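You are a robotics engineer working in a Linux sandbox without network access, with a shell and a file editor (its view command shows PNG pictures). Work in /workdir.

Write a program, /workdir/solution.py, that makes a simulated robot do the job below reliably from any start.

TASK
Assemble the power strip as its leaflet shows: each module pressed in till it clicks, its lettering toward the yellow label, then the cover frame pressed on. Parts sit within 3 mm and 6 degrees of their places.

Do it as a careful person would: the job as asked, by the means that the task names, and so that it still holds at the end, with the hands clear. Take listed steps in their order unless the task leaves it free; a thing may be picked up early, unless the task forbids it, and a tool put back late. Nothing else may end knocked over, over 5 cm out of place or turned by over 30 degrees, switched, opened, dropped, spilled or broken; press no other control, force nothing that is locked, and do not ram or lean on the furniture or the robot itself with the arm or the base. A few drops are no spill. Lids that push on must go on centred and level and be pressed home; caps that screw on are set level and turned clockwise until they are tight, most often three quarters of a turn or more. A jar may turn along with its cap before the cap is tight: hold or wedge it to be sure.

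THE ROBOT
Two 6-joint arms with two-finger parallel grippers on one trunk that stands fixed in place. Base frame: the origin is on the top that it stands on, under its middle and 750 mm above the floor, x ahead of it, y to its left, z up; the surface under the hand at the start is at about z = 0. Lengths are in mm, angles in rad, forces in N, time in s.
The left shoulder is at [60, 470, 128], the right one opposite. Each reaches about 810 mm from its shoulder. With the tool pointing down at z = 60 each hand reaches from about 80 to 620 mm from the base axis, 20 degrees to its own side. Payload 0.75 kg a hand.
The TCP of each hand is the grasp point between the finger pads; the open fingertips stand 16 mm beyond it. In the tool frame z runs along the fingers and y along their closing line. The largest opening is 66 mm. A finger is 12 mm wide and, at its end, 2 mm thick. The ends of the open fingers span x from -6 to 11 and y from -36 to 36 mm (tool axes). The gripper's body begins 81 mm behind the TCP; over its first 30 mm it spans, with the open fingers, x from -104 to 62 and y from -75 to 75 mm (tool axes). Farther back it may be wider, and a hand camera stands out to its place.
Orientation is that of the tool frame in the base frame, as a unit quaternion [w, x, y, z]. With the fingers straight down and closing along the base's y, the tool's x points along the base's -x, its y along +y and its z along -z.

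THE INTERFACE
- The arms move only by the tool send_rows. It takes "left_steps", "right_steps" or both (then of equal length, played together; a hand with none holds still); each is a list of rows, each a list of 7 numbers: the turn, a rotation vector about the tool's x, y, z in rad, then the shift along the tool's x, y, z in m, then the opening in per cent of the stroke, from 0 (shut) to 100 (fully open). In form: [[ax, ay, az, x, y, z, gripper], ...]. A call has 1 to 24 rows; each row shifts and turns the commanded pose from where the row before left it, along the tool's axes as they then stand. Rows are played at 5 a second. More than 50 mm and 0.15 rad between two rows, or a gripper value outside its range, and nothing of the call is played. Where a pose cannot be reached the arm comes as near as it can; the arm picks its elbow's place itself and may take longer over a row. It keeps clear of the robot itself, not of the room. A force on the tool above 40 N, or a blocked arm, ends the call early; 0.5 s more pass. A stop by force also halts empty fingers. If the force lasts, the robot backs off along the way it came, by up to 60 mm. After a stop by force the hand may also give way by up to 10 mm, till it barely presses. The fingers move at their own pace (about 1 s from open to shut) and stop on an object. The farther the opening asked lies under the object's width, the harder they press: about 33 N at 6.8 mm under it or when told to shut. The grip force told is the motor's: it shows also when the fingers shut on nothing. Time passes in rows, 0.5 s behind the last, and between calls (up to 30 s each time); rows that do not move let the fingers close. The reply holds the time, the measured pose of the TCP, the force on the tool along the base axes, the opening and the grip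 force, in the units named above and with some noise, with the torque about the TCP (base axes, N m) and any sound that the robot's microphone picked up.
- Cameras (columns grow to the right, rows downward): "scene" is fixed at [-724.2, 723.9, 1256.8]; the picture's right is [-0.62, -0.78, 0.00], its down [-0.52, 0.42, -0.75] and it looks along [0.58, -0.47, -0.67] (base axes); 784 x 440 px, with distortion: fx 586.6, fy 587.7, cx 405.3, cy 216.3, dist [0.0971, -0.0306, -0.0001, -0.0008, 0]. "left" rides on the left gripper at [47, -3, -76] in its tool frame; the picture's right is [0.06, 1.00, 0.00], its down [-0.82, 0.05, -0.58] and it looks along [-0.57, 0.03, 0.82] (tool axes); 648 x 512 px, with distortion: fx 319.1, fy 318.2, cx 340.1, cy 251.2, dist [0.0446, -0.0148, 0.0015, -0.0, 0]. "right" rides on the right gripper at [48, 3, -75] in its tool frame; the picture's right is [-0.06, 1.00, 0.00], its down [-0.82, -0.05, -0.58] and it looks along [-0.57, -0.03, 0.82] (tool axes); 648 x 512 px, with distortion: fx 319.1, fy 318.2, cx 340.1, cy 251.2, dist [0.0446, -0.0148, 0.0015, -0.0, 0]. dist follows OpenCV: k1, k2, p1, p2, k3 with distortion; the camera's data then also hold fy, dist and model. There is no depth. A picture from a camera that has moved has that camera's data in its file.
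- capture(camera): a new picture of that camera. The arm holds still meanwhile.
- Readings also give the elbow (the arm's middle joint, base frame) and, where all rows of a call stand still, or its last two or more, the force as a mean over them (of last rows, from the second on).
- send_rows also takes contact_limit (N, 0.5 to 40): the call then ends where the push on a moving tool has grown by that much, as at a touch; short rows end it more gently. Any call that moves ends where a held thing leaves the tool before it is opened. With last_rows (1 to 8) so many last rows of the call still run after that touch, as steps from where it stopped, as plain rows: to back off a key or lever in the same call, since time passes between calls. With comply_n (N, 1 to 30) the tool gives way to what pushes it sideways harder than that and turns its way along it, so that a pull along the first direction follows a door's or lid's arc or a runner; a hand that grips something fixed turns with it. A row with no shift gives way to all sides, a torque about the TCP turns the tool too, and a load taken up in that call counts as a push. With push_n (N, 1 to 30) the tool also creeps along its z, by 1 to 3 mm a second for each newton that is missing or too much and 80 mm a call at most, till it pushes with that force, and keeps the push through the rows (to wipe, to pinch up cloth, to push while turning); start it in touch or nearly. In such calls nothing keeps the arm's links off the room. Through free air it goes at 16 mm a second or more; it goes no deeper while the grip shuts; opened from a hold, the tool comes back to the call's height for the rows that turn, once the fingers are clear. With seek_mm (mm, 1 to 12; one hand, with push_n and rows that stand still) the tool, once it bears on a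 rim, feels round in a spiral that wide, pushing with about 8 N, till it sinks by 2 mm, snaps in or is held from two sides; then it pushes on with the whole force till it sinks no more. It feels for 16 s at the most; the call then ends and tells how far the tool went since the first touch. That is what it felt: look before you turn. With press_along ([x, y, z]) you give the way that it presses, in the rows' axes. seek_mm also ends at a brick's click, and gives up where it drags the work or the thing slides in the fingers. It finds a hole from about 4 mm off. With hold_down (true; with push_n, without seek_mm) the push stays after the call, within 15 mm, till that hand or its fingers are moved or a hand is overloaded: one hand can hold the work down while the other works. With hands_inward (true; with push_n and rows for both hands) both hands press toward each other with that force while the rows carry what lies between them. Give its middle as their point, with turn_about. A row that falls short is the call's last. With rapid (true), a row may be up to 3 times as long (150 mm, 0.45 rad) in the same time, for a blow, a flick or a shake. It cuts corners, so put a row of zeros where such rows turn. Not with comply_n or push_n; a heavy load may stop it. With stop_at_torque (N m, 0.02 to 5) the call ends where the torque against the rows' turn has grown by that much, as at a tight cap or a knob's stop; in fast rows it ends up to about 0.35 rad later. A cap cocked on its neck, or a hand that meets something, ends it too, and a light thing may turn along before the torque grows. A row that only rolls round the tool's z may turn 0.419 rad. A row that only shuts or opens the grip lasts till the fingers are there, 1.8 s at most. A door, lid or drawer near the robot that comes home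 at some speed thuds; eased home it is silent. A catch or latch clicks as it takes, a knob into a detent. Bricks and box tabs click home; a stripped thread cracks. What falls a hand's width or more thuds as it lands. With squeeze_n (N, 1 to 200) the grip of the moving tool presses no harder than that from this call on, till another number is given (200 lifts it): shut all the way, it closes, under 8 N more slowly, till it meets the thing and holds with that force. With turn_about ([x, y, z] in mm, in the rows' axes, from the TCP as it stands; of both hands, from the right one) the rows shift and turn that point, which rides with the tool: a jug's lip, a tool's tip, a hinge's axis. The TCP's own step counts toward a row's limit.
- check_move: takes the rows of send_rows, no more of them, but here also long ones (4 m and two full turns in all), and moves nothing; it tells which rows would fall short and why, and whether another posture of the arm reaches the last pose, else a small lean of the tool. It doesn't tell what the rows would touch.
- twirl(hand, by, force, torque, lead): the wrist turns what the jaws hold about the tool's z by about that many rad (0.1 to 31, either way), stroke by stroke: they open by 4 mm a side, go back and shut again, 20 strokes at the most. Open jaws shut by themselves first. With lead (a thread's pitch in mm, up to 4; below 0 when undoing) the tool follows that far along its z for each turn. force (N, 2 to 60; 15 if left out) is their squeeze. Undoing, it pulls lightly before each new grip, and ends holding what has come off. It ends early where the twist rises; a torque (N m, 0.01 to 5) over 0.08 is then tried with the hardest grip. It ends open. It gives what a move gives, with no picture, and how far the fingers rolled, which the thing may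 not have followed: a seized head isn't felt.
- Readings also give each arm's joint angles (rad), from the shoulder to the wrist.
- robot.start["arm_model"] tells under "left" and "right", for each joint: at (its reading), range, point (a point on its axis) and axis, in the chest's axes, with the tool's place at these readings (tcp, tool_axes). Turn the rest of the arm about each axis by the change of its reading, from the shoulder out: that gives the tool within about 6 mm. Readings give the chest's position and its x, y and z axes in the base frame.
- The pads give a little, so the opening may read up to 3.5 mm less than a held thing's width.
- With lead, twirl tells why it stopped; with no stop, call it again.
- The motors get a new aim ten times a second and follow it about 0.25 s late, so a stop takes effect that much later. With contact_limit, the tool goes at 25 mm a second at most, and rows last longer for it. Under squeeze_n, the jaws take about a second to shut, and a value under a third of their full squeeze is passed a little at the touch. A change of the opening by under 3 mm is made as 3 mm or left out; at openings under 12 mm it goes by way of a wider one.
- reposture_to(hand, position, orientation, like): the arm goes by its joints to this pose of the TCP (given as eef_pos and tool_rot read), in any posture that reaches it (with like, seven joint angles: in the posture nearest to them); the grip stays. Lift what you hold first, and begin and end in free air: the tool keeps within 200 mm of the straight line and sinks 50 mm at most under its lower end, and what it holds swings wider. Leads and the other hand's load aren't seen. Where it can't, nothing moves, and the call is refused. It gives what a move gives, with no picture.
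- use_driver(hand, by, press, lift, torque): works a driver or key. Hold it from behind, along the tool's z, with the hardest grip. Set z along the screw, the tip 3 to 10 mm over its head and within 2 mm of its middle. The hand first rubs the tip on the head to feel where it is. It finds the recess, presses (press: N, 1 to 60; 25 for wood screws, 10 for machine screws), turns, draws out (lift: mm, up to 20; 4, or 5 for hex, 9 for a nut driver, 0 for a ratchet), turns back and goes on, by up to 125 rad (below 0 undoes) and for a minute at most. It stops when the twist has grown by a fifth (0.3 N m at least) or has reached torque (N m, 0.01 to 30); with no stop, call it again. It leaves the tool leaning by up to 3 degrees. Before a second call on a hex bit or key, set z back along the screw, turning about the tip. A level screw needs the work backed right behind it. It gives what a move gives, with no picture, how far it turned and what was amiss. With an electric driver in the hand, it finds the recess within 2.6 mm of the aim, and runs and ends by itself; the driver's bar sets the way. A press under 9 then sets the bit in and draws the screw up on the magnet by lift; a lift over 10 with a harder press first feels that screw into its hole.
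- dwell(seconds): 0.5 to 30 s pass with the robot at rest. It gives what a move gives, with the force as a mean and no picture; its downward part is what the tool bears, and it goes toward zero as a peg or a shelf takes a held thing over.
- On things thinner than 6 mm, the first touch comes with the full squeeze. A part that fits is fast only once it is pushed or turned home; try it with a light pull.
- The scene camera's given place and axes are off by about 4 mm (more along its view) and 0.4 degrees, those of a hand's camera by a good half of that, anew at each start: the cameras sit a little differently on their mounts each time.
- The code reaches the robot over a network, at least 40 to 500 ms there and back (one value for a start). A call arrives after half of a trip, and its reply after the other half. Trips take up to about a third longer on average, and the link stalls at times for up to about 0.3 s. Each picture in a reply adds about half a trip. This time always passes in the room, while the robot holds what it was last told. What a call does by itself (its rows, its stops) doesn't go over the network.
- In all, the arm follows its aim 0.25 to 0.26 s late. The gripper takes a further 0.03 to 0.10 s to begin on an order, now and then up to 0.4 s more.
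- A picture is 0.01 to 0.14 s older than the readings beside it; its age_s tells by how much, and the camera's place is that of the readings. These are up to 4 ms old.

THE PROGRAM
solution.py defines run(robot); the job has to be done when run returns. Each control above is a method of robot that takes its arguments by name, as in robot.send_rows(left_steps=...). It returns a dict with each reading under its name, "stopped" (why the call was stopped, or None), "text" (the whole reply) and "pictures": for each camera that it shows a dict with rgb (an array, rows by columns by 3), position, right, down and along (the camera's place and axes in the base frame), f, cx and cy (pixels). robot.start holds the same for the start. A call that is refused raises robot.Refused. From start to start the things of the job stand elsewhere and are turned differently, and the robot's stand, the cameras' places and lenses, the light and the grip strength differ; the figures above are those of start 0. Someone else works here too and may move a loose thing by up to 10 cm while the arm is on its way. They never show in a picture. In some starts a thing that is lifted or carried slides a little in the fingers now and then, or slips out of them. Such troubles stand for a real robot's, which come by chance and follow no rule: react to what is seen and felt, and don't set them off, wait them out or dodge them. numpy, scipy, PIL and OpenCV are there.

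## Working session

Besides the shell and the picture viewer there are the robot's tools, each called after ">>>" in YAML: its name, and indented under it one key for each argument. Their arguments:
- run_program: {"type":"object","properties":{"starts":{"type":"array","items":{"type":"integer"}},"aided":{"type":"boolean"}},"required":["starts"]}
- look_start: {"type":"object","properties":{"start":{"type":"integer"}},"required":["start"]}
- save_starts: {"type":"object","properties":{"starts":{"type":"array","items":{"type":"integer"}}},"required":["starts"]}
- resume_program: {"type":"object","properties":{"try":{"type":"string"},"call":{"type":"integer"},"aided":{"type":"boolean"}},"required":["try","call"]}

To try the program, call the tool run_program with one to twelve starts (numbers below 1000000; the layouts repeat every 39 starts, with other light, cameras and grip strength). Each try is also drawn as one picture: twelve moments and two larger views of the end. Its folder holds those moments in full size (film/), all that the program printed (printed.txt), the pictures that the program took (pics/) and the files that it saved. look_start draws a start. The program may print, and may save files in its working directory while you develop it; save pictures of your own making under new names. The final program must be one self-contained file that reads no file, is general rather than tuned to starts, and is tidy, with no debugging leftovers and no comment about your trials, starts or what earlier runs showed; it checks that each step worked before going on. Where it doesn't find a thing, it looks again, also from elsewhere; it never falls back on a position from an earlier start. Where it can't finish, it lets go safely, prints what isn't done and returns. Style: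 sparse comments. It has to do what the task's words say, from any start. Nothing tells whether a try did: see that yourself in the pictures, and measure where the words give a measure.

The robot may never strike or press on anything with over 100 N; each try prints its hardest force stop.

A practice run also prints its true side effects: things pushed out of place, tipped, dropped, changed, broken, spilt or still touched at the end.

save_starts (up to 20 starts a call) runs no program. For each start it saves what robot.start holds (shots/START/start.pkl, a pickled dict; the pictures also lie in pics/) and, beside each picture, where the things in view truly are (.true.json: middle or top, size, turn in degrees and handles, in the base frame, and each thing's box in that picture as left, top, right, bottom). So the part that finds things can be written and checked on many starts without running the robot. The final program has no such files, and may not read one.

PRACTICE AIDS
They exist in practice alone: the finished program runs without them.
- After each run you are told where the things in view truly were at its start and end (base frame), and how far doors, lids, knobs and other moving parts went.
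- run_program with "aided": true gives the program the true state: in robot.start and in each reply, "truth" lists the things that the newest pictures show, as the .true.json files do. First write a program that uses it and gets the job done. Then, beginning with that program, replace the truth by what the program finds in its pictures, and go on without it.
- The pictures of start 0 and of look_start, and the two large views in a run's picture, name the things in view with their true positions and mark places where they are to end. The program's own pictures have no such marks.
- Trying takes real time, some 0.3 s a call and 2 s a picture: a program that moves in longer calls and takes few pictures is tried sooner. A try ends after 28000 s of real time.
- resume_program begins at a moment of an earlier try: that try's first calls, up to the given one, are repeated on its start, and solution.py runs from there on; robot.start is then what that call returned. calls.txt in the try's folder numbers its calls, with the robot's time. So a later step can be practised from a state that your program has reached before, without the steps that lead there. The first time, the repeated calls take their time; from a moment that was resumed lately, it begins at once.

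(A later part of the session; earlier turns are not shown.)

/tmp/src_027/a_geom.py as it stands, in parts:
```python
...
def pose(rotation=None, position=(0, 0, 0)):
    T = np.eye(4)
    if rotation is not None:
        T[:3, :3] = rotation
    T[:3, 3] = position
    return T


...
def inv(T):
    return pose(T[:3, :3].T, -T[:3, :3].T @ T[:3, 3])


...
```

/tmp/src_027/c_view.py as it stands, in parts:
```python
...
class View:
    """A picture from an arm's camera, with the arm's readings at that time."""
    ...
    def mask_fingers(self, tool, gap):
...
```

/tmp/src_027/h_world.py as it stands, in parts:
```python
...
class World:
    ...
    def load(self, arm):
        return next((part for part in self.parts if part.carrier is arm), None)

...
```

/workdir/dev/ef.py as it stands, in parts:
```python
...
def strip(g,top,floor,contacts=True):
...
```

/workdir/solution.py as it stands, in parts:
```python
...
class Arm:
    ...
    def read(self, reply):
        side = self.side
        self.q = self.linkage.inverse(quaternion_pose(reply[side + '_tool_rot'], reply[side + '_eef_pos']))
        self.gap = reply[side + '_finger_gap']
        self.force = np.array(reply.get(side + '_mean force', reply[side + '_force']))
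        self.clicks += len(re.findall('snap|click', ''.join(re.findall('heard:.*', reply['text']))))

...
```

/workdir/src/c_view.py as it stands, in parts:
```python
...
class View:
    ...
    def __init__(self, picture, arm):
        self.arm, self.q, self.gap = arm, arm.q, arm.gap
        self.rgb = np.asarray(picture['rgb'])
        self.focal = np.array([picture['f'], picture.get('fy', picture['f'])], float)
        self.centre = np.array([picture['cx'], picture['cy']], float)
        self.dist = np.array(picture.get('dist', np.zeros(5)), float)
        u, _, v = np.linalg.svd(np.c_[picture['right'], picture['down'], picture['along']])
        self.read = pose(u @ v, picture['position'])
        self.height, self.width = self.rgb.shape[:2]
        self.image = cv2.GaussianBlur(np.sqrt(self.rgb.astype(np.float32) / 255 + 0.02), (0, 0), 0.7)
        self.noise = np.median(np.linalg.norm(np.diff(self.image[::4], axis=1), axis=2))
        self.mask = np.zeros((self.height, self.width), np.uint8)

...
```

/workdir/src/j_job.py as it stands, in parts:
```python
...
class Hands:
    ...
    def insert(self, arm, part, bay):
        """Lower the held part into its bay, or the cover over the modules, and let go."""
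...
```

>>> run_program:
  starts: [232,233,234,235,236,237,238]

```text
start 232: the program ran to its end; ended at 850 s after 420 calls; force stops 1, the hardest at 40 N; side effects: none; picture: runs/030_start232/film.png
truly, at the start (base frame, mm): strip housing middle [226.0, -41.0, 15.0], turned -85.0 degrees; white socket module middle [139.0, -173.0, 13.0], turned -109.0 degrees; white socket module middle [140.0, -261.0, 13.0], turned 15.0 degrees; orange charger module middle [313.0, -227.0, 13.0], turned -40.0 degrees; white socket module middle [153.0, 143.0, 13.0], turned -8.0 degrees; blue data module middle [486.0, -232.0, 11.0], turned 112.0 degrees; blue data module middle [138.0, -56.0, 11.0], turned -112.0 degrees; cover frame middle [354.0, 65.0, 6.0], turned -78.0 degrees; power strip leaflet middle [533.0, 89.0, 133.0], turned -89.0 degrees
truly, at the end (base frame, mm): strip housing middle [226.0, -41.0, 15.0], turned -85.0 degrees; white socket module middle [230.0, -85.0, 29.0], turned -85.0 degrees; white socket module middle [223.0, 7.0, 29.0], turned -85.0 degrees; orange charger module middle [226.0, -39.0, 29.0], turned -85.0 degrees; white socket module middle [219.0, 53.0, 29.0], turned -85.0 degrees; blue data module middle [233.0, -120.0, 29.0], turned -85.0 degrees; blue data module middle [235.0, -145.0, 29.0], turned -85.0 degrees; cover frame middle [226.0, -41.0, 36.0], turned -86.0 degrees; tea towel middle [446.0, 465.0, 3.0], its own corners [[320.0, 565.0, 1.0], [319.0, 559.0, 3.0], [327.0, 560.0, 4.0], [330.0, 563.0, 7.0]], 26% lying open
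The power strip is assembled.

start 233: the program ran to its end; ended at 768 s after 409 calls; force stops 0; side effects: none; picture: runs/030_start233/film.png
truly, at the start (base frame, mm): strip housing middle [170.0, -22.0, 15.0], turned -127.0 degrees; white socket module middle [194.0, 282.0, 13.0], turned -57.0 degrees; white socket module middle [170.0, -321.0, 13.0], turned -7.0 degrees; orange charger module middle [207.0, -241.0, 13.0], turned -140.0 degrees; white socket module middle [118.0, 243.0, 13.0], turned -105.0 degrees; blue data module middle [310.0, -200.0, 11.0], turned -130.0 degrees; blue data module middle [275.0, 325.0, 11.0], turned 161.0 degrees; cover frame middle [320.0, 20.0, 6.0], turned -90.0 degrees; power strip leaflet middle [466.0, 139.0, 133.0], turned -91.0 degrees; tea towel middle [396.0, 515.0, 3.0], its own corners [[270.0, 615.0, 1.0], [269.0, 609.0, 3.0], [277.0, 610.0, 4.0], [280.0, 613.0, 7.0]], 26% lying open; used paper cup middle [716.0, -76.0, 46.0], turned -111.0 degrees; used paper cup middle [719.0, -186.0, 46.0], turned -90.0 degrees
truly, at the end (base frame, mm): strip housing middle [170.0, -22.0, 15.0], turned -127.0 degrees; white socket module middle [226.0, 53.0, 29.0], turned -127.0 degrees; white socket module middle [143.0, -58.0, 29.0], turned -127.0 degrees; orange charger module middle [171.0, -21.0, 29.0], turned -127.0 degrees; white socket module middle [199.0, 16.0, 29.0], turned -127.0 degrees; blue data module middle [122.0, -86.0, 29.0], turned -127.0 degrees; blue data module middle [107.0, -106.0, 29.0], turned -127.0 degrees; cover frame middle [170.0, -22.0, 36.0], turned -127.0 degrees; tea towel middle [396.0, 515.0, 3.0], its own corners [[270.0, 615.0, 1.0], [269.0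, 609.0, 3.0], [277.0, 610.0, 4.0], [280.0, 613.0, 7.0]], 26% lying open; power strip leaflet middle [466.0, 139.0, 133.0], turned -91.0 degrees
The power strip is assembled.

start 234: the program ran to its end; ended at 653 s after 355 calls; force stops 0; side effects: none; picture: runs/030_start234/film.png
truly, at the start (base frame, mm): strip housing middle [139.0, -113.0, 15.0], turned -5.0 degrees; white socket module middle [237.0, 94.0, 13.0], turned 100.0 degrees; white socket module middle [245.0, -213.0, 13.0], turned -148.0 degrees; orange charger module middle [358.0, -285.0, 13.0], turned -88.0 degrees; white socket module middle [146.0, 132.0, 13.0], turned -102.0 degrees; blue data module middle [432.0, -206.0, 11.0], turned 90.0 degrees; blue data module middle [149.0, -3.0, 11.0], turned 10.0 degrees; cover frame middle [346.0, -51.0, 6.0], turned -99.0 degrees; power strip leaflet middle [529.0, 83.0, 133.0], turned -86.0 degrees
truly, at the end (base frame, mm): strip housing middle [139.0, -113.0, 15.0], turned -5.0 degrees; white socket module middle [91.0, -109.0, 29.0], turned -5.0 degrees; white socket module middle [45.0, -106.0, 29.0], turned -5.0 degrees; orange charger module middle [137.0, -113.0, 29.0], turned -4.0 degrees; white socket module middle [183.0, -116.0, 29.0], turned -5.0 degrees; blue data module middle [218.0, -119.0, 29.0], turned -5.0 degrees; blue data module middle [243.0, -121.0, 29.0], turned -5.0 degrees; cover frame middle [139.0, -113.0, 36.0], turned -4.0 degrees; tea towel middle [446.0, 465.0, 3.0], its own corners [[320.0, 565.0, 1.0], [319.0, 559.0, 3.0], [327.0, 560.0, 4.0], [330.0, 563.0, 7.0]], 26% lying open
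The power strip is assembled.

start 235: the program ran to its end; ended at 667 s after 381 calls; force stops 0; side effects: none; picture: runs/030_start235/film.png
truly, at the start (base frame, mm): strip housing middle [248.0, -54.0, 15.0], turned -86.0 degrees; white socket module middle [142.0, 327.0, 13.0], turned -6.0 degrees; white socket module middle [487.0, -341.0, 13.0], turned 144.0 degrees; orange charger module middle [206.0, -415.0, 13.0], turned 167.0 degrees; white socket module middle [146.0, 39.0, 13.0], turned -80.0 degrees; blue data module middle [171.0, -184.0, 11.0], turned -42.0 degrees; blue data module middle [292.0, 266.0, 11.0], turned 6.0 degrees; cover frame middle [345.0, -31.0, 6.0], turned -92.0 degrees; power strip leaflet middle [526.0, -21.0, 133.0], turned -88.0 degrees; tea towel middle [446.0, 465.0, 3.0], its own corners [[320.0, 565.0, 1.0], [319.0, 559.0, 3.0], [327.0, 560.0, 4.0], [330.0, 563.0, 7.0]], 26% lying open; used paper cup middle [769.0, -236.0, 46.0], turned -90.0 degrees
truly, at the end (base frame, mm): strip housing middle [248.0, -54.0, 15.0], turned -86.0 degrees; white socket module middle [251.0, -98.0, 29.0], turned -86.0 degrees; white socket module middle [245.0, -6.0, 29.0], turned -86.0 degrees; orange charger module middle [248.0, -52.0, 29.0], turned -86.0 degrees; white socket module middle [242.0, 40.0, 29.0], turned -86.0 degrees; blue data module middle [254.0, -133.0, 29.0], turned -86.0 degrees; blue data module middle [256.0, -158.0, 29.0], turned -86.0 degrees; cover frame middle [248.0, -54.0, 36.0], turned -86.0 degrees; tea towel middle [446.0, 465.0, 3.0], its own corners [[320.0, 565.0, 1.0], [319.0, 559.0, 3.0], [327.0, 560.0, 4.0], [330.0, 563.0, 7.0]], 26% lying open
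The power strip is assembled.

start 236: the program ran to its end; ended at 570 s after 341 calls; force stops 0; side effects: none; picture: runs/030_start236/film.png
truly, at the start (base frame, mm): strip housing middle [108.0, -3.0, 15.0], turned 82.0 degrees; white socket module middle [198.0, -34.0, 13.0], turned 97.0 degrees; white socket module middle [274.0, -119.0, 13.0], turned 146.0 degrees; orange charger module middle [445.0, -364.0, 13.0], turned 29.0 degrees; white socket module middle [198.0, 172.0, 13.0], turned 109.0 degrees; blue data module middle [132.0, -337.0, 11.0], turned -175.0 degrees; blue data module middle [240.0, 104.0, 11.0], turned -106.0 degrees; cover frame middle [377.0, -24.0, 6.0], turned -94.0 degrees; power strip leaflet middle [529.0, 100.0, 133.0], turned -90.0 degrees; tea towel middle [446.0, 465.0, 3.0], its own corners [[320.0, 565.0, 1.0], [319.0, 559.0, 3.0], [327.0, 560.0, 4.0], [330.0, 563.0, 7.0]], 26% lying open
truly, at the end (base frame, mm): strip housing middle [108.0, -3.0, 15.0], turned 82.0 degrees; white socket module middle [94.0, -96.0, 29.0], turned 82.0 degrees; white socket module middle [114.0, 41.0, 29.0], turned 82.0 degrees; orange charger module middle [107.0, -5.0, 29.0], turned 82.0 degrees; white socket module middle [101.0, -51.0, 29.0], turned 82.0 degrees; blue data module middle [123.0, 100.0, 29.0], turned 82.0 degrees; blue data module middle [119.0, 76.0, 29.0], turned 82.0 degrees; cover frame middle [108.0, -3.0, 36.0], turned 82.0 degrees; tea towel middle [446.0, 465.0, 3.0], its own corners [[320.0, 565.0, 1.0], [319.0, 559.0, 3.0], [327.0, 560.0, 4.0], [330.0, 563.0, 7.0]], 26% lying open
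The power strip is assembled.

start 237: the program ran to its end; ended at 881 s after 466 calls; force stops 0; side effects: none; picture: runs/030_start237/film.png
truly, at the start (base frame, mm): strip housing middle [91.0, 110.0, 15.0], turned 7.0 degrees; white socket module middle [181.0, 254.0, 13.0], turned 136.0 degrees; white socket module middle [-4.0, -203.0, 13.0], turned 140.0 degrees; orange charger module middle [340.0, -192.0, 13.0], turned -159.0 degrees; white socket module middle [13.0, 280.0, 13.0], turned 45.0 degrees; blue data module middle [96.0, -129.0, 11.0], turned -60.0 degrees; blue data module middle [199.0, -146.0, 11.0], turned 16.0 degrees; cover frame middle [267.0, -35.0, 6.0], turned -90.0 degrees; power strip leaflet middle [429.0, 100.0, 133.0], turned -90.0 degrees; tea towel middle [346.0, 465.0, 3.0], its own corners [[220.0, 565.0, 1.0], [219.0, 559.0, 3.0], [227.0, 560.0, 4.0], [230.0, 563.0, 7.0]], 26% lying open; used paper cup middle [666.0, -126.0, 46.0], turned -111.0 degrees
truly, at the end (base frame, mm): strip housing middle [91.0, 110.0, 15.0], turned 7.0 degrees; white socket module middle [43.0, 104.0, 29.0], turned 7.0 degrees; white socket module middle [135.0, 115.0, 29.0], turned 7.0 degrees; orange charger module middle [89.0, 110.0, 29.0], turned 7.0 degrees; white socket module middle [-2.0, 99.0, 29.0], turned 6.0 degrees; blue data module middle [195.0, 121.0, 29.0], turned 7.0 degrees; blue data module middle [170.0, 119.0, 29.0], turned 7.0 degrees; cover frame middle [91.0, 110.0, 36.0], turned 7.0 degrees; tea towel middle [346.0, 465.0, 3.0], its own corners [[220.0, 565.0, 1.0], [219.0, 559.0, 3.0], [227.0, 560.0, 4.0], [230.0, 563.0, 7.0]], 26% lying open; power strip leaflet middle [429.0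, 100.0, 133.0], turned -90.0 degrees
The power strip is assembled.

start 238: the program ran to its end; ended at 664 s after 338 calls; force stops 0; side effects: none; picture: runs/030_start238/film.png
truly, at the start (base frame, mm): strip housing middle [253.0, -29.0, 15.0], turned -81.0 degrees; white socket module middle [119.0, -109.0, 13.0], turned -75.0 degrees; white socket module middle [159.0, -277.0, 13.0], turned -21.0 degrees; orange charger module middle [314.0, -206.0, 13.0], turned 19.0 degrees; white socket module middle [114.0, 0.0, 13.0], turned -60.0 degrees; blue data module middle [376.0, -331.0, 11.0], turned -148.0 degrees; blue data module middle [317.0, 180.0, 11.0], turned 60.0 degrees; cover frame middle [363.0, -14.0, 6.0], turned -88.0 degrees; power strip leaflet middle [529.0, 100.0, 133.0], turned -90.0 degrees
truly, at the end (base frame, mm): strip housing middle [253.0, -29.0, 15.0], turned -81.0 degrees; white socket module middle [260.0, -73.0, 29.0], turned -81.0 degrees; white socket module middle [245.0, 18.0, 29.0], turned -81.0 degrees; orange charger module middle [252.0, -27.0, 29.0], turned -81.0 degrees; white socket module middle [237.0, 63.0, 29.0], turned -81.0 degrees; blue data module middle [265.0, -108.0, 29.0], turned -81.0 degrees; blue data module middle [269.0, -133.0, 29.0], turned -81.0 degrees; cover frame middle [253.0, -29.0, 36.0], turned -81.0 degrees; tea towel middle [446.0, 465.0, 3.0], its own corners [[320.0, 565.0, 1.0], [319.0, 559.0, 3.0], [327.0, 560.0, 4.0], [330.0, 563.0, 7.0]], 26% lying open
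The power strip is assembled.
```

```bash
cd /workdir; ls shots | tr '\n' ' '; echo; ls shots/5 shots/5/pics; python - <<'E'
import json,glob
f=glob.glob('/workdir/shots/5/pics/*scene*.true.json')[0]
print(json.dumps(json.load(open(f)))[:500])
E
```

```text
0 1 10 11 12 13 14 15 16 17 18 19 2 20 21 22 23 24 25 26 27 28 29 3 30 31 32 33 34 35 36 37 38 39 4 5 6 7 8 9 
shots/5:
pics
start.pkl

shots/5/pics:
000_left.json
000_left.png
000_left.true.json
000_right.json
000_right.png
000_right.true.json
000_scene.json
000_scene.png
000_scene.true.json
{"time_s": 0.0, "things": [{"name": "strip housing", "centre": [202.0, 23.0, 15.0], "size": [248.0, 58.0, 30.0], "yaw": 69.0, "tilt": 0, "foot_top_z": [0.0, 30.0], "box": [432, 198, 494, 301]}, {"name": "white socket module", "centre": [300.0, 366.0, 13.0], "size": [42.0, 42.0, 26.0], "yaw": 0.0, "tilt": 0, "foot_top_z": [0.0, 26.0], "box": [400, 135, 424, 157]}, {"name": "white socket module", "centre": [142.0, -256.0, 13.0], "size": [42.0, 42.0, 26.0], "yaw": -78.0, "tilt": 0, "foot_top_z": [0
```

```bash
cd /workdir; cat > dev/blues.py <<'E'
# per run: the last hand picture showing the blue end of the strip from close by, warped to the housing's frame
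import glob,json,cv2,numpy as np
tiles=[]
for d in sorted(glob.glob('runs/0*_start2[0-3][0-9]'),key=lambda s:int(s.split('start')[1])):
    n=int(d.split('start')[1])
    h=[t for f in glob.glob(f'shots/{n%39}/pics/*.true.json') for t in json.load(open(f))['things'] if t['name']=='strip housing'][0]
    a=np.radians(h['yaw']); R=np.array([[np.cos(a),-np.sin(a),0],[np.sin(a),np.cos(a),0],[0,0,1]]); c=np.array(h['centre'])
    gx,gy=np.meshgrid(np.arange(30,150,.5),np.arange(45,-45,-.5))
    P=np.dstack([gx,gy,gx*0+29])@R.T+c
    best=None
    fs=sorted(f for f in glob.glob(d+'/pics/*.png') if 'scene' not in f)
    for f in fs[::-1][:14]:
        j=json.load(open(f[:-3]+'json')); M=np.array([j['right'],j['down'],j['along']])
        p=(P-j['position'])@M.T
        if p[...,2].min()<20: continue
        uv=p[...,:2]/p[...,2:]*j['f']+[j['cx'],j['cy']]
        w=cv2.remap(cv2.imread(f),uv.astype(np.float32),None,cv2.INTER_LINEAR)
        b=w.astype(int); blue=((b[...,0]>1.7*b[...,2]+8)&(b[...,0]>45))
        area=cv2.morphologyEx(blue.astype(np.uint8),cv2.MORPH_CLOSE,np.ones((15,15))).sum()/4
        if area>1450 and p[90,124,2]<300:
            best=(w,f); break
    w=best[0] if best else np.zeros(gx.shape+(3,),np.uint8)
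    w=np.clip(w*(150/max(np.percentile(w,90),1)),0,255).astype(np.uint8)
    cv2.putText(w,f'{n} {best[1][-13:-4].strip("/") if best else "-"}',(2,13),0,.45,(0,255,255),1); tiles.append(w)
while len(tiles)%6: tiles.append(tiles[0]*0)
cv2.imwrite('v/blues.png',np.vstack([np.hstack(tiles[i:i+6]) for i in range(0,len(tiles),6)]))
E
OMP_NUM_THREADS=1 python dev/blues.py
```

```text
(no output)
```

View /workdir/v/blues.png

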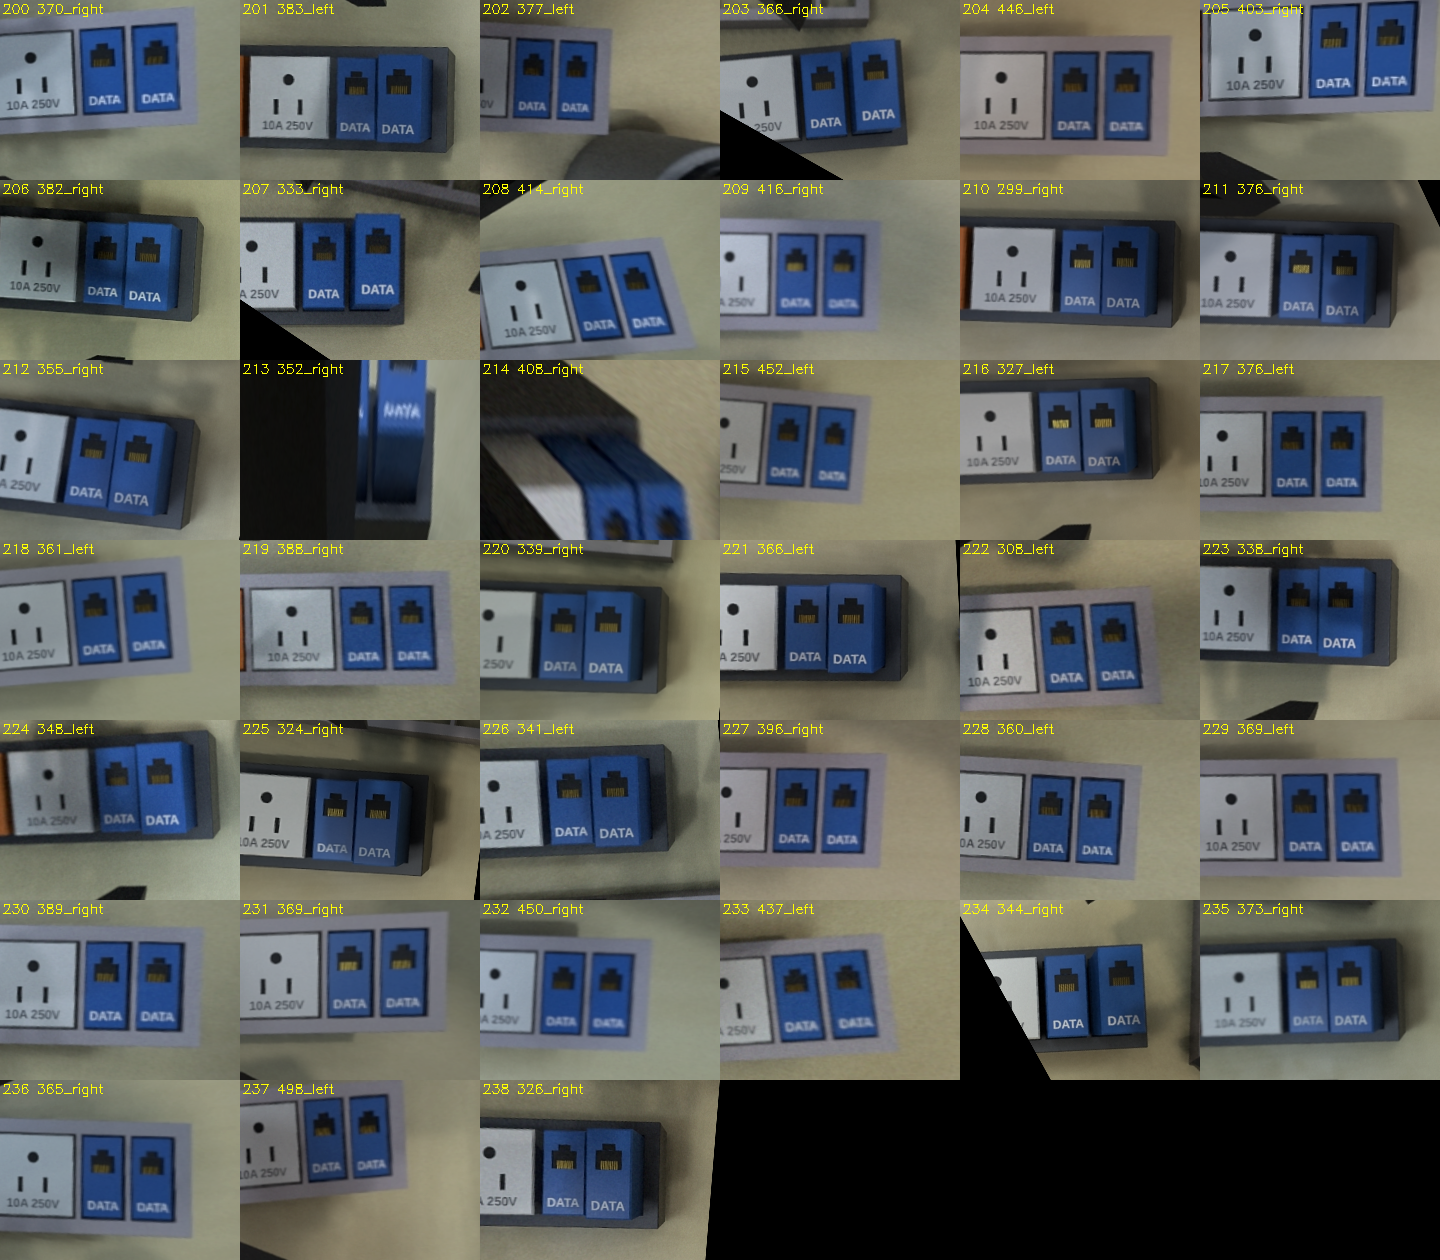

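```bash
cd /workdir; cat > dev/whites.py <<'E'
import glob,json,cv2,numpy as np
tiles=[]
def tile(d,n,x0,x1,skip,last):
    h=[t for f in glob.glob(f'shots/{n%39}/pics/*.true.json') for t in json.load(open(f))['things'] if t['name']=='strip housing'][0]
    a=np.radians(h['yaw']); R=np.array([[np.cos(a),-np.sin(a),0],[np.sin(a),np.cos(a),0],[0,0,1]]); c=np.array(h['centre'])
    gx,gy=np.meshgrid(np.arange(x0,x1,.7),np.arange(49,-49,-.7))
    P=np.dstack([gx,gy,gx*0+29])@R.T+c
    fs=sorted(f for f in glob.glob(d+'/pics/*.png') if 'scene' not in f); opts=[]
    for f in fs[::-1][skip:last]:
        j=json.load(open(f[:-3]+'json')); M=np.array([j['right'],j['down'],j['along']])
        p=(P-j['position'])@M.T
        if p[...,2].min()<20: continue
        uv=p[...,:2]/p[...,2:]*j['f']+[j['cx'],j['cy']]
        w=cv2.remap(cv2.imread(f),uv.astype(np.float32),None,cv2.INTER_LINEAR)
        g=w[40:100,25:-25].max(2); v=np.array(j['position'])-P[70,120]
        opts.append(((g>0.5*np.percentile(w,90)).mean()*(g>40).mean()*v[2]/np.linalg.norm(v)*(np.linalg.norm(v)<260),w,f))
    _,w,f=max(opts,key=lambda o:o[0])
    w=np.clip(w*(170/max(np.percentile(w,90),1)),0,255).astype(np.uint8)
    cv2.putText(w,f'{n} {f.split("/")[-1][:-4]}',(2,13),0,.45,(0,255,255),1); return w
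ds={int(d.split('start')[1]):d for d in glob.glob('runs/0*_start2[0-3][0-9]')}
for n in sorted(ds): tiles.append(tile(ds[n],n,-140,28,0,22))
for n in (213,214): tiles.append(tile(ds[n],n,-20,148,7,8))
while len(tiles)%6: tiles.append(tiles[0]*0)
cv2.imwrite('v/whites.png',np.vstack([np.hstack(tiles[i:i+6]) for i in range(0,len(tiles),6)]))
E
OMP_NUM_THREADS=1 python dev/whites.py
cat > dev/seq.py <<'E'
# per run: for each hand picture the finger gap (from the fingers' outline) and the camera's height
import sys,glob,json,cv2,numpy as np
sys.path.insert(0,'/workdir'); import solution as S
class A: q=None; gap=0
def masks(j,side):
    pic=dict(j,rgb=np.zeros((512,648,3),np.uint8)); v=S.View(pic,A)
    p,r,dn,al={'left':([47,-3,-76],[.06,1,0],[-.82,.05,-.58],[-.57,.03,.82]),'right':([48,3,-75],[-.06,1,0],[-.82,-.05,-.58],[-.57,-.03,.82])}[side]
    u,_,w=np.linalg.svd(np.c_[r,dn,al]); m=S.pose(u@w,p); out={}
    for g in (0,20,39,41,56,60,66):
        v.mask_fingers(S.inv(m),g); out[g]=cv2.erode(v.mask,np.ones((9,9),np.uint8))[150:330]>0
    return out
for d in sorted(glob.glob('runs/0*_start2[0-3][0-9]'),key=lambda s:int(s.split('start')[1])):
    ms={}; s=[]
    for f in sorted(f for f in glob.glob(d+'/pics/*.png') if 'scene' not in f)[12:]:
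        j=json.load(open(f[:-3]+'json')); side='left' if 'left' in f else 'right'
        s.append((f.split('/')[-1][:3],side[0],int(j['position'][2])))
    high=[x for x in s if x[2]>215]
    print(d.split('start')[1],len(s),'high views:',' '.join(f'{a}{b}:{z}' for a,b,z in high))
E
OMP_NUM_THREADS=1 python dev/seq.py
```

```text
200 58 high views: 
201 69 high views: 327l:274 330l:343 333l:251
202 62 high views: 
203 69 high views: 044l:280
204 79 high views: 233r:286 253r:244
205 65 high views: 044r:279
206 68 high views: 154l:281
207 59 high views: 
208 65 high views: 
209 71 high views: 
210 53 high views: 
211 67 high views: 
212 64 high views: 
213 57 high views: 
214 70 high views: 
215 78 high views: 
216 59 high views: 
217 60 high views: 
218 57 high views: 
219 62 high views: 
220 61 high views: 
221 65 high views: 
222 49 high views: 
223 59 high views: 
224 60 high views: 
225 58 high views: 
226 62 high views: 
227 65 high views: 141r:280 365r:292 368r:237
228 57 high views: 
229 58 high views: 
230 62 high views: 
231 58 high views: 
232 76 high views: 387l:281 390l:246 406l:279 409l:228 419l:273 422l:242
233 75 high views: 
234 60 high views: 
235 67 high views: 
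236 59 high views: 087r:283
237 84 high views: 044l:275 048l:248 052l:277
238 58 high views: 
```

View /workdir/v/whites.png

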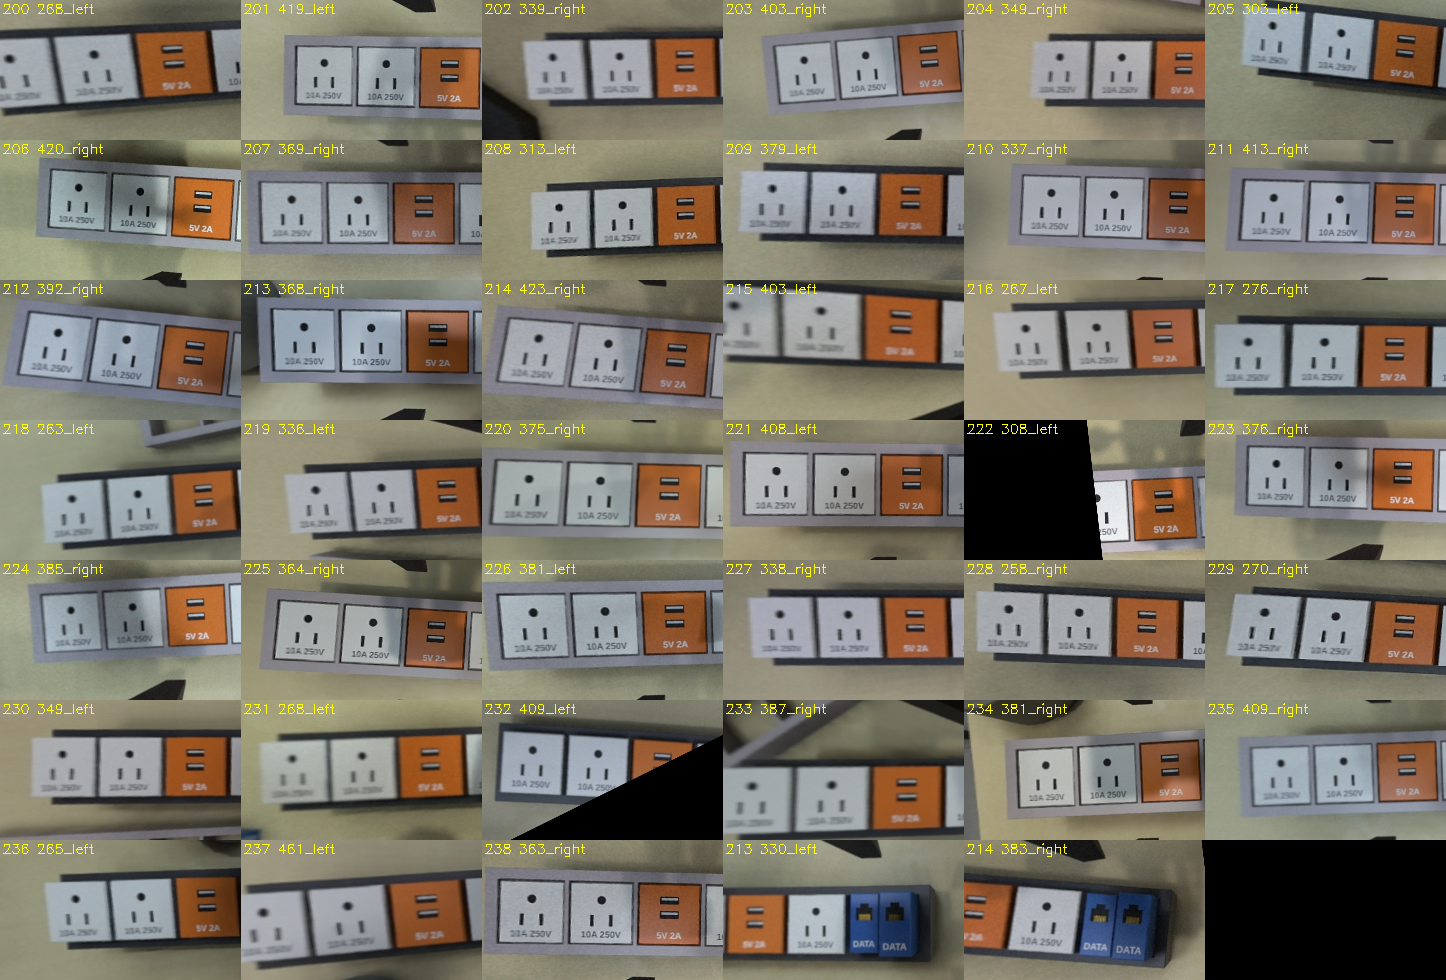

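```bash
cd /workdir; cat > dev/around.py <<'E'
import sys,glob,cv2,numpy as np
rows=[]
for a in sys.argv[2:]:
    n,k=a.split(':'); d=glob.glob(f'runs/0*_start{n}')[0]
    fs=sorted(f for f in glob.glob(d+'/pics/*.png') if 'scene' not in f)
    i=[j for j,f in enumerate(fs) if int(f.split('/')[-1][:3])==int(k)][0]
    r=[]
    for f in fs[i-3:i+2]:
        im=cv2.resize(cv2.imread(f),(312,246),interpolation=cv2.INTER_AREA); cv2.putText(im,n+' '+f.split('/')[-1][:-4],(3,14),0,.5,(0,255,255),1); r.append(im)
    rows.append(np.hstack(r))
cv2.imwrite(sys.argv[1],np.vstack(rows))
E
python dev/around.py v/a.png 201:327 203:44 204:233 204:253 205:44 206:154 237:44
python dev/around.py v/b.png 227:141 227:365 232:387 232:406 232:419 236:87 222:128 2>/dev/null || python dev/around.py v/b.png 227:141 227:365 232:387 232:406 232:419 236:87
```

```text
(no output)
```

View /workdir/v/a.png

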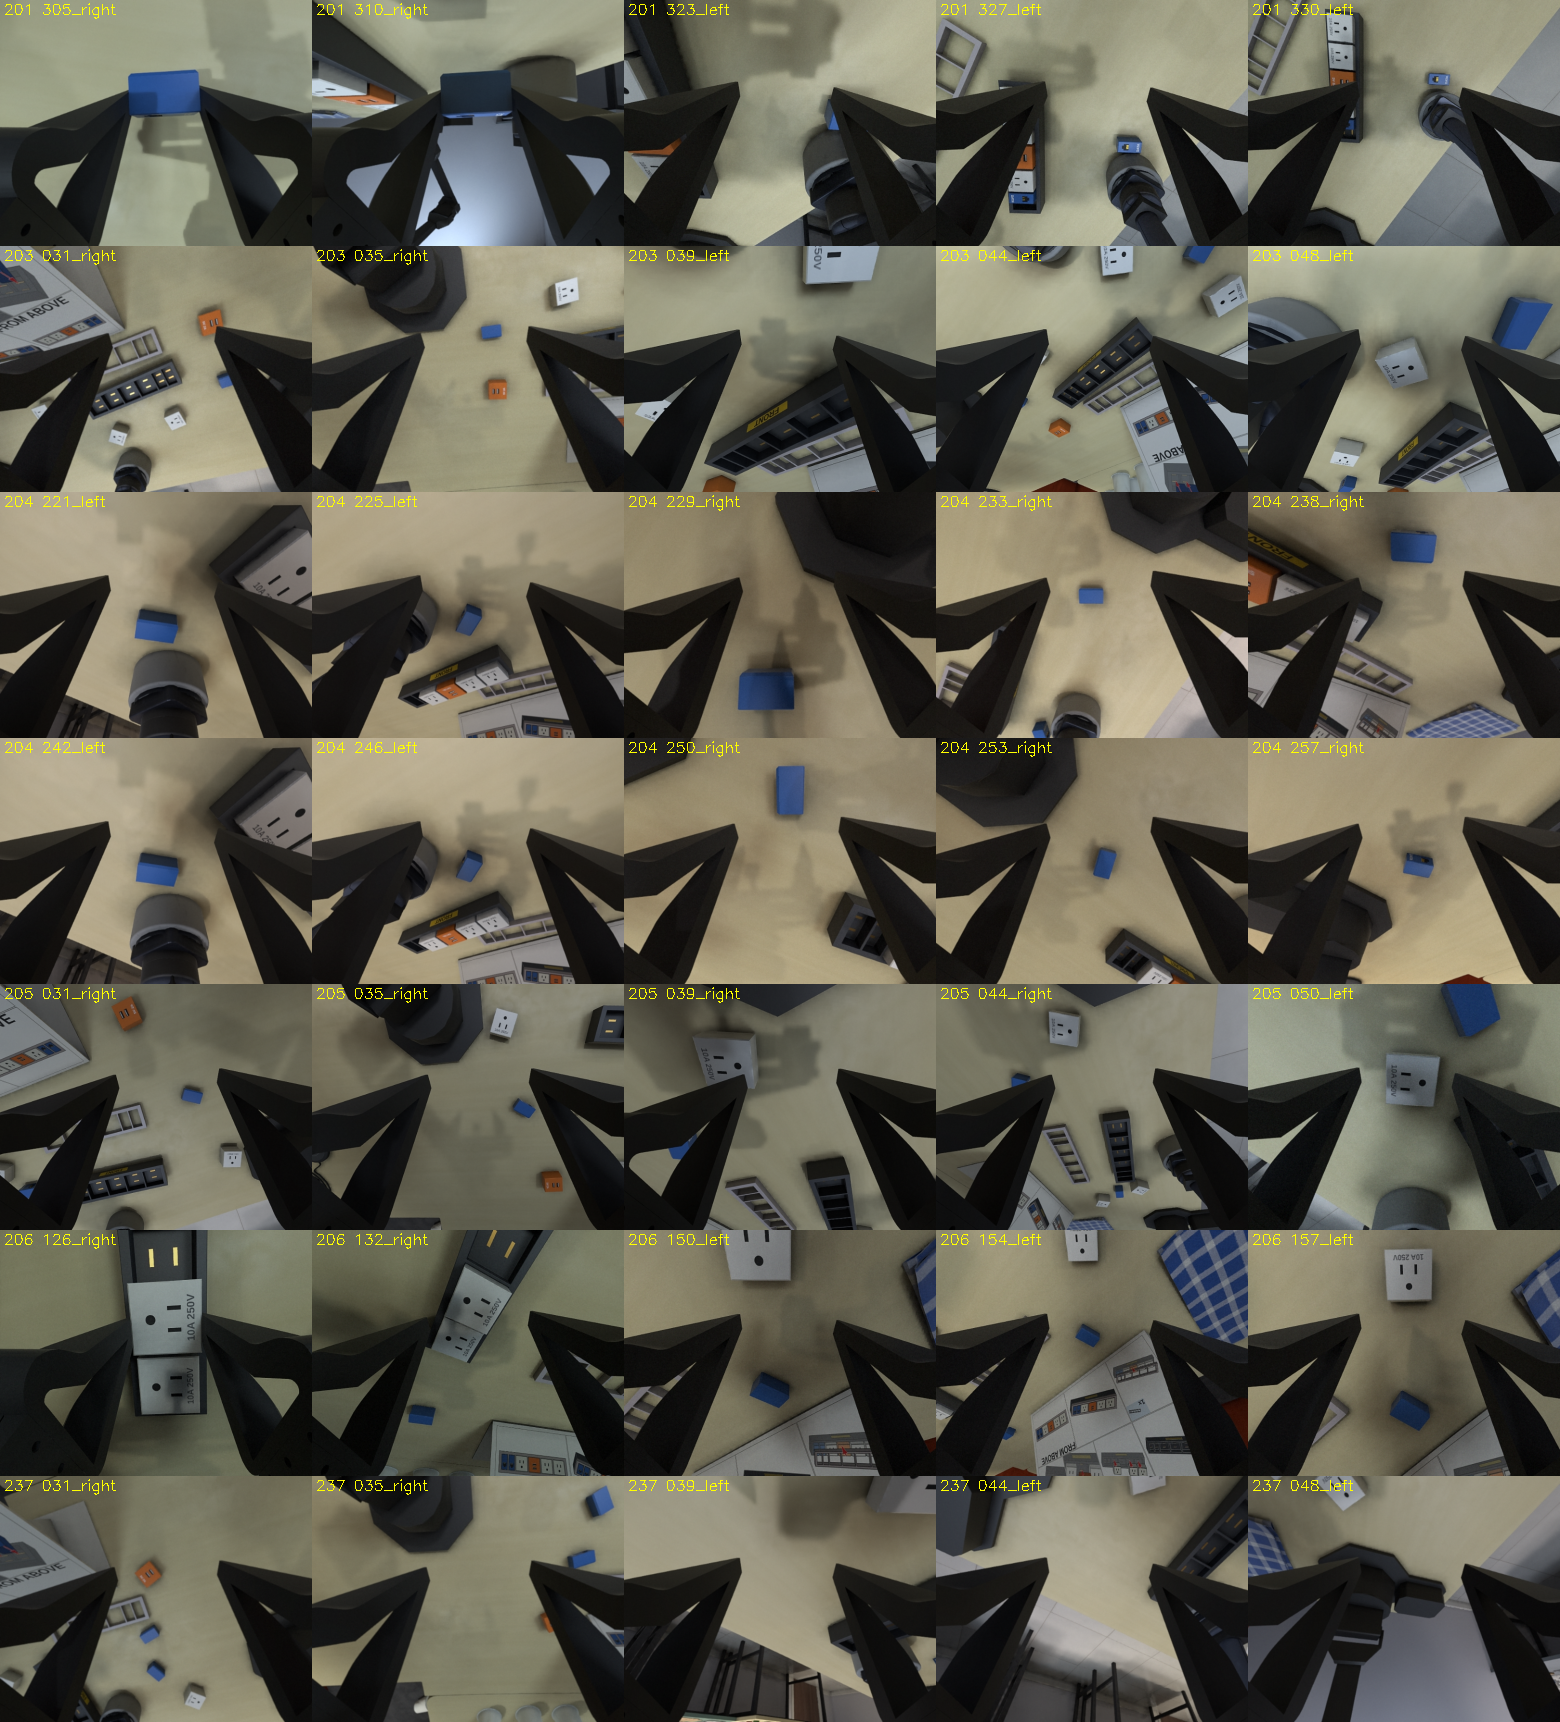

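View /workdir/v/b.png

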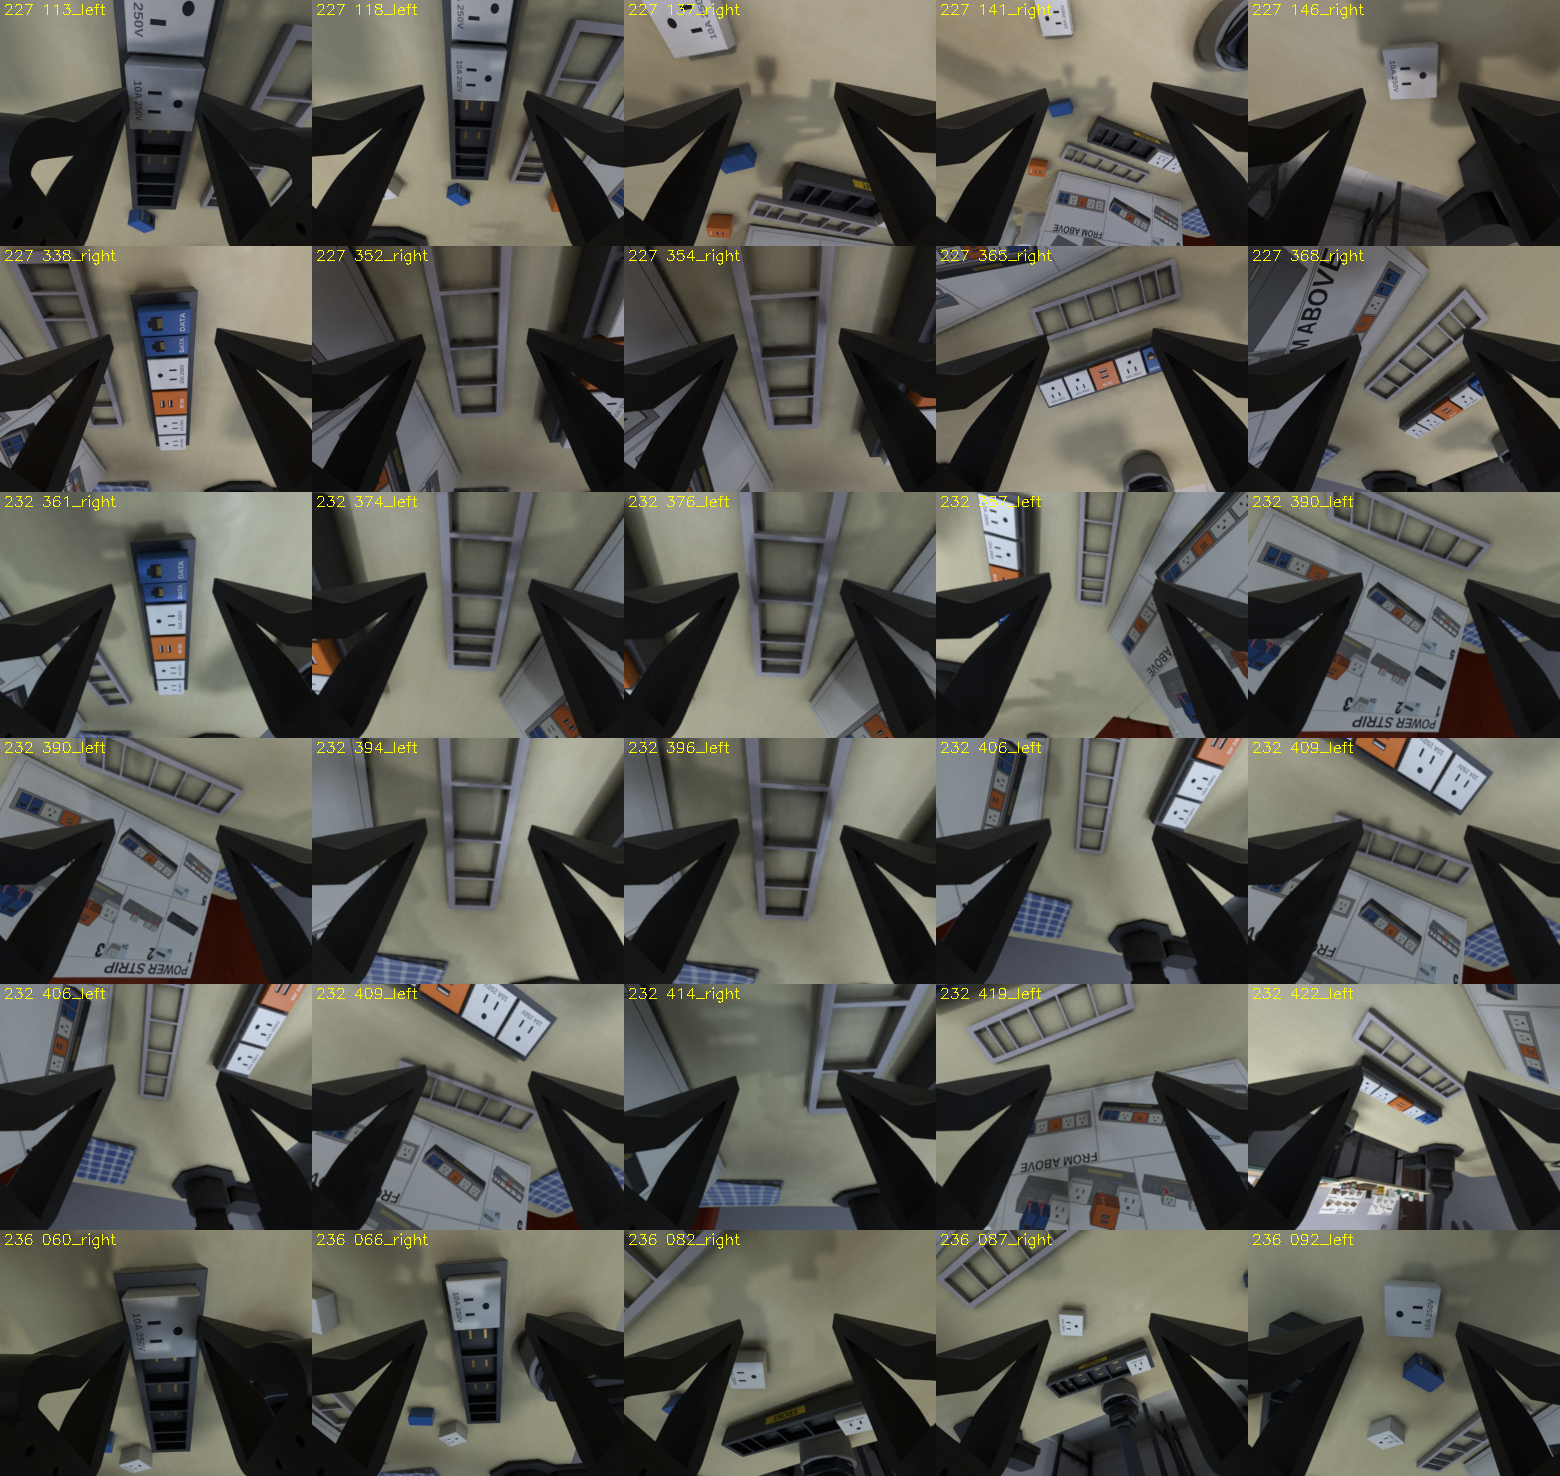

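```bash
cd /workdir; python - <<'E'
import glob
for n,ks in ((227,[354]),(232,[376,396])):
    d=glob.glob(f'runs/0*_start{n}')[0]; L=open(d+'/calls.txt').read().splitlines()
    caps=[i for i,l in enumerate(L) if 'capture' in l]
    pics=sorted({int(f.split('/')[-1][:3]) for f in glob.glob(d+'/pics/*.png')}-{0})
    for k in ks+[pics[-6]]:
        i=caps[pics.index(k)]; t=[float(l.split()[1]) for l in L[i:i+11]]
        print(n,'pic',k,' '.join(f"{l.split()[3][0]}{b-a:.1f}" for l,a,b in zip(L[i+1:i+11],t,t[1:])))
E
md5sum solution.py runs/030_start238/solution.py runs/027_start200/solution.py; cat runs/02[789]_start*/printed.txt runs/030_start*/printed.txt | sed 's/\.The/.\nThe/g' | sort | uniq -c; grep -n "^import\|^from" solution.py
```

```text
227 pic 354 s2.8 s1.6 s1.6 s2.0 s2.5 s1.3 s2.0 s2.3 s3.6 c0.4
227 pic 375 s2.7 s1.8 s1.6 s2.1 s2.2 c0.5 s2.9 c0.5 s3.4 s1.8
232 pic 376 s2.7 s1.7 s1.5 s1.9 s2.4 s1.2 s1.9 s2.1 s1.8 c0.3
232 pic 396 s2.4 s1.4 s1.5 s1.9 s2.7 s1.3 s1.8 s2.1 s1.9 c0.3
232 pic 429 s2.6 s1.5 s1.4 s1.6 s2.0 c0.4 s2.6 c0.4 s3.4 s1.4
3bbb9fffe2fe69ac4cb448c106ae7657  solution.py
3bbb9fffe2fe69ac4cb448c106ae7657  runs/030_start238/solution.py
3bbb9fffe2fe69ac4cb448c106ae7657  runs/027_start200/solution.py
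     39 The power strip is assembled.
6:import functools
7:import itertools
8:import re
10:import cv2
11:import numpy as np
12:from scipy.sparse.csgraph import dijkstra
```

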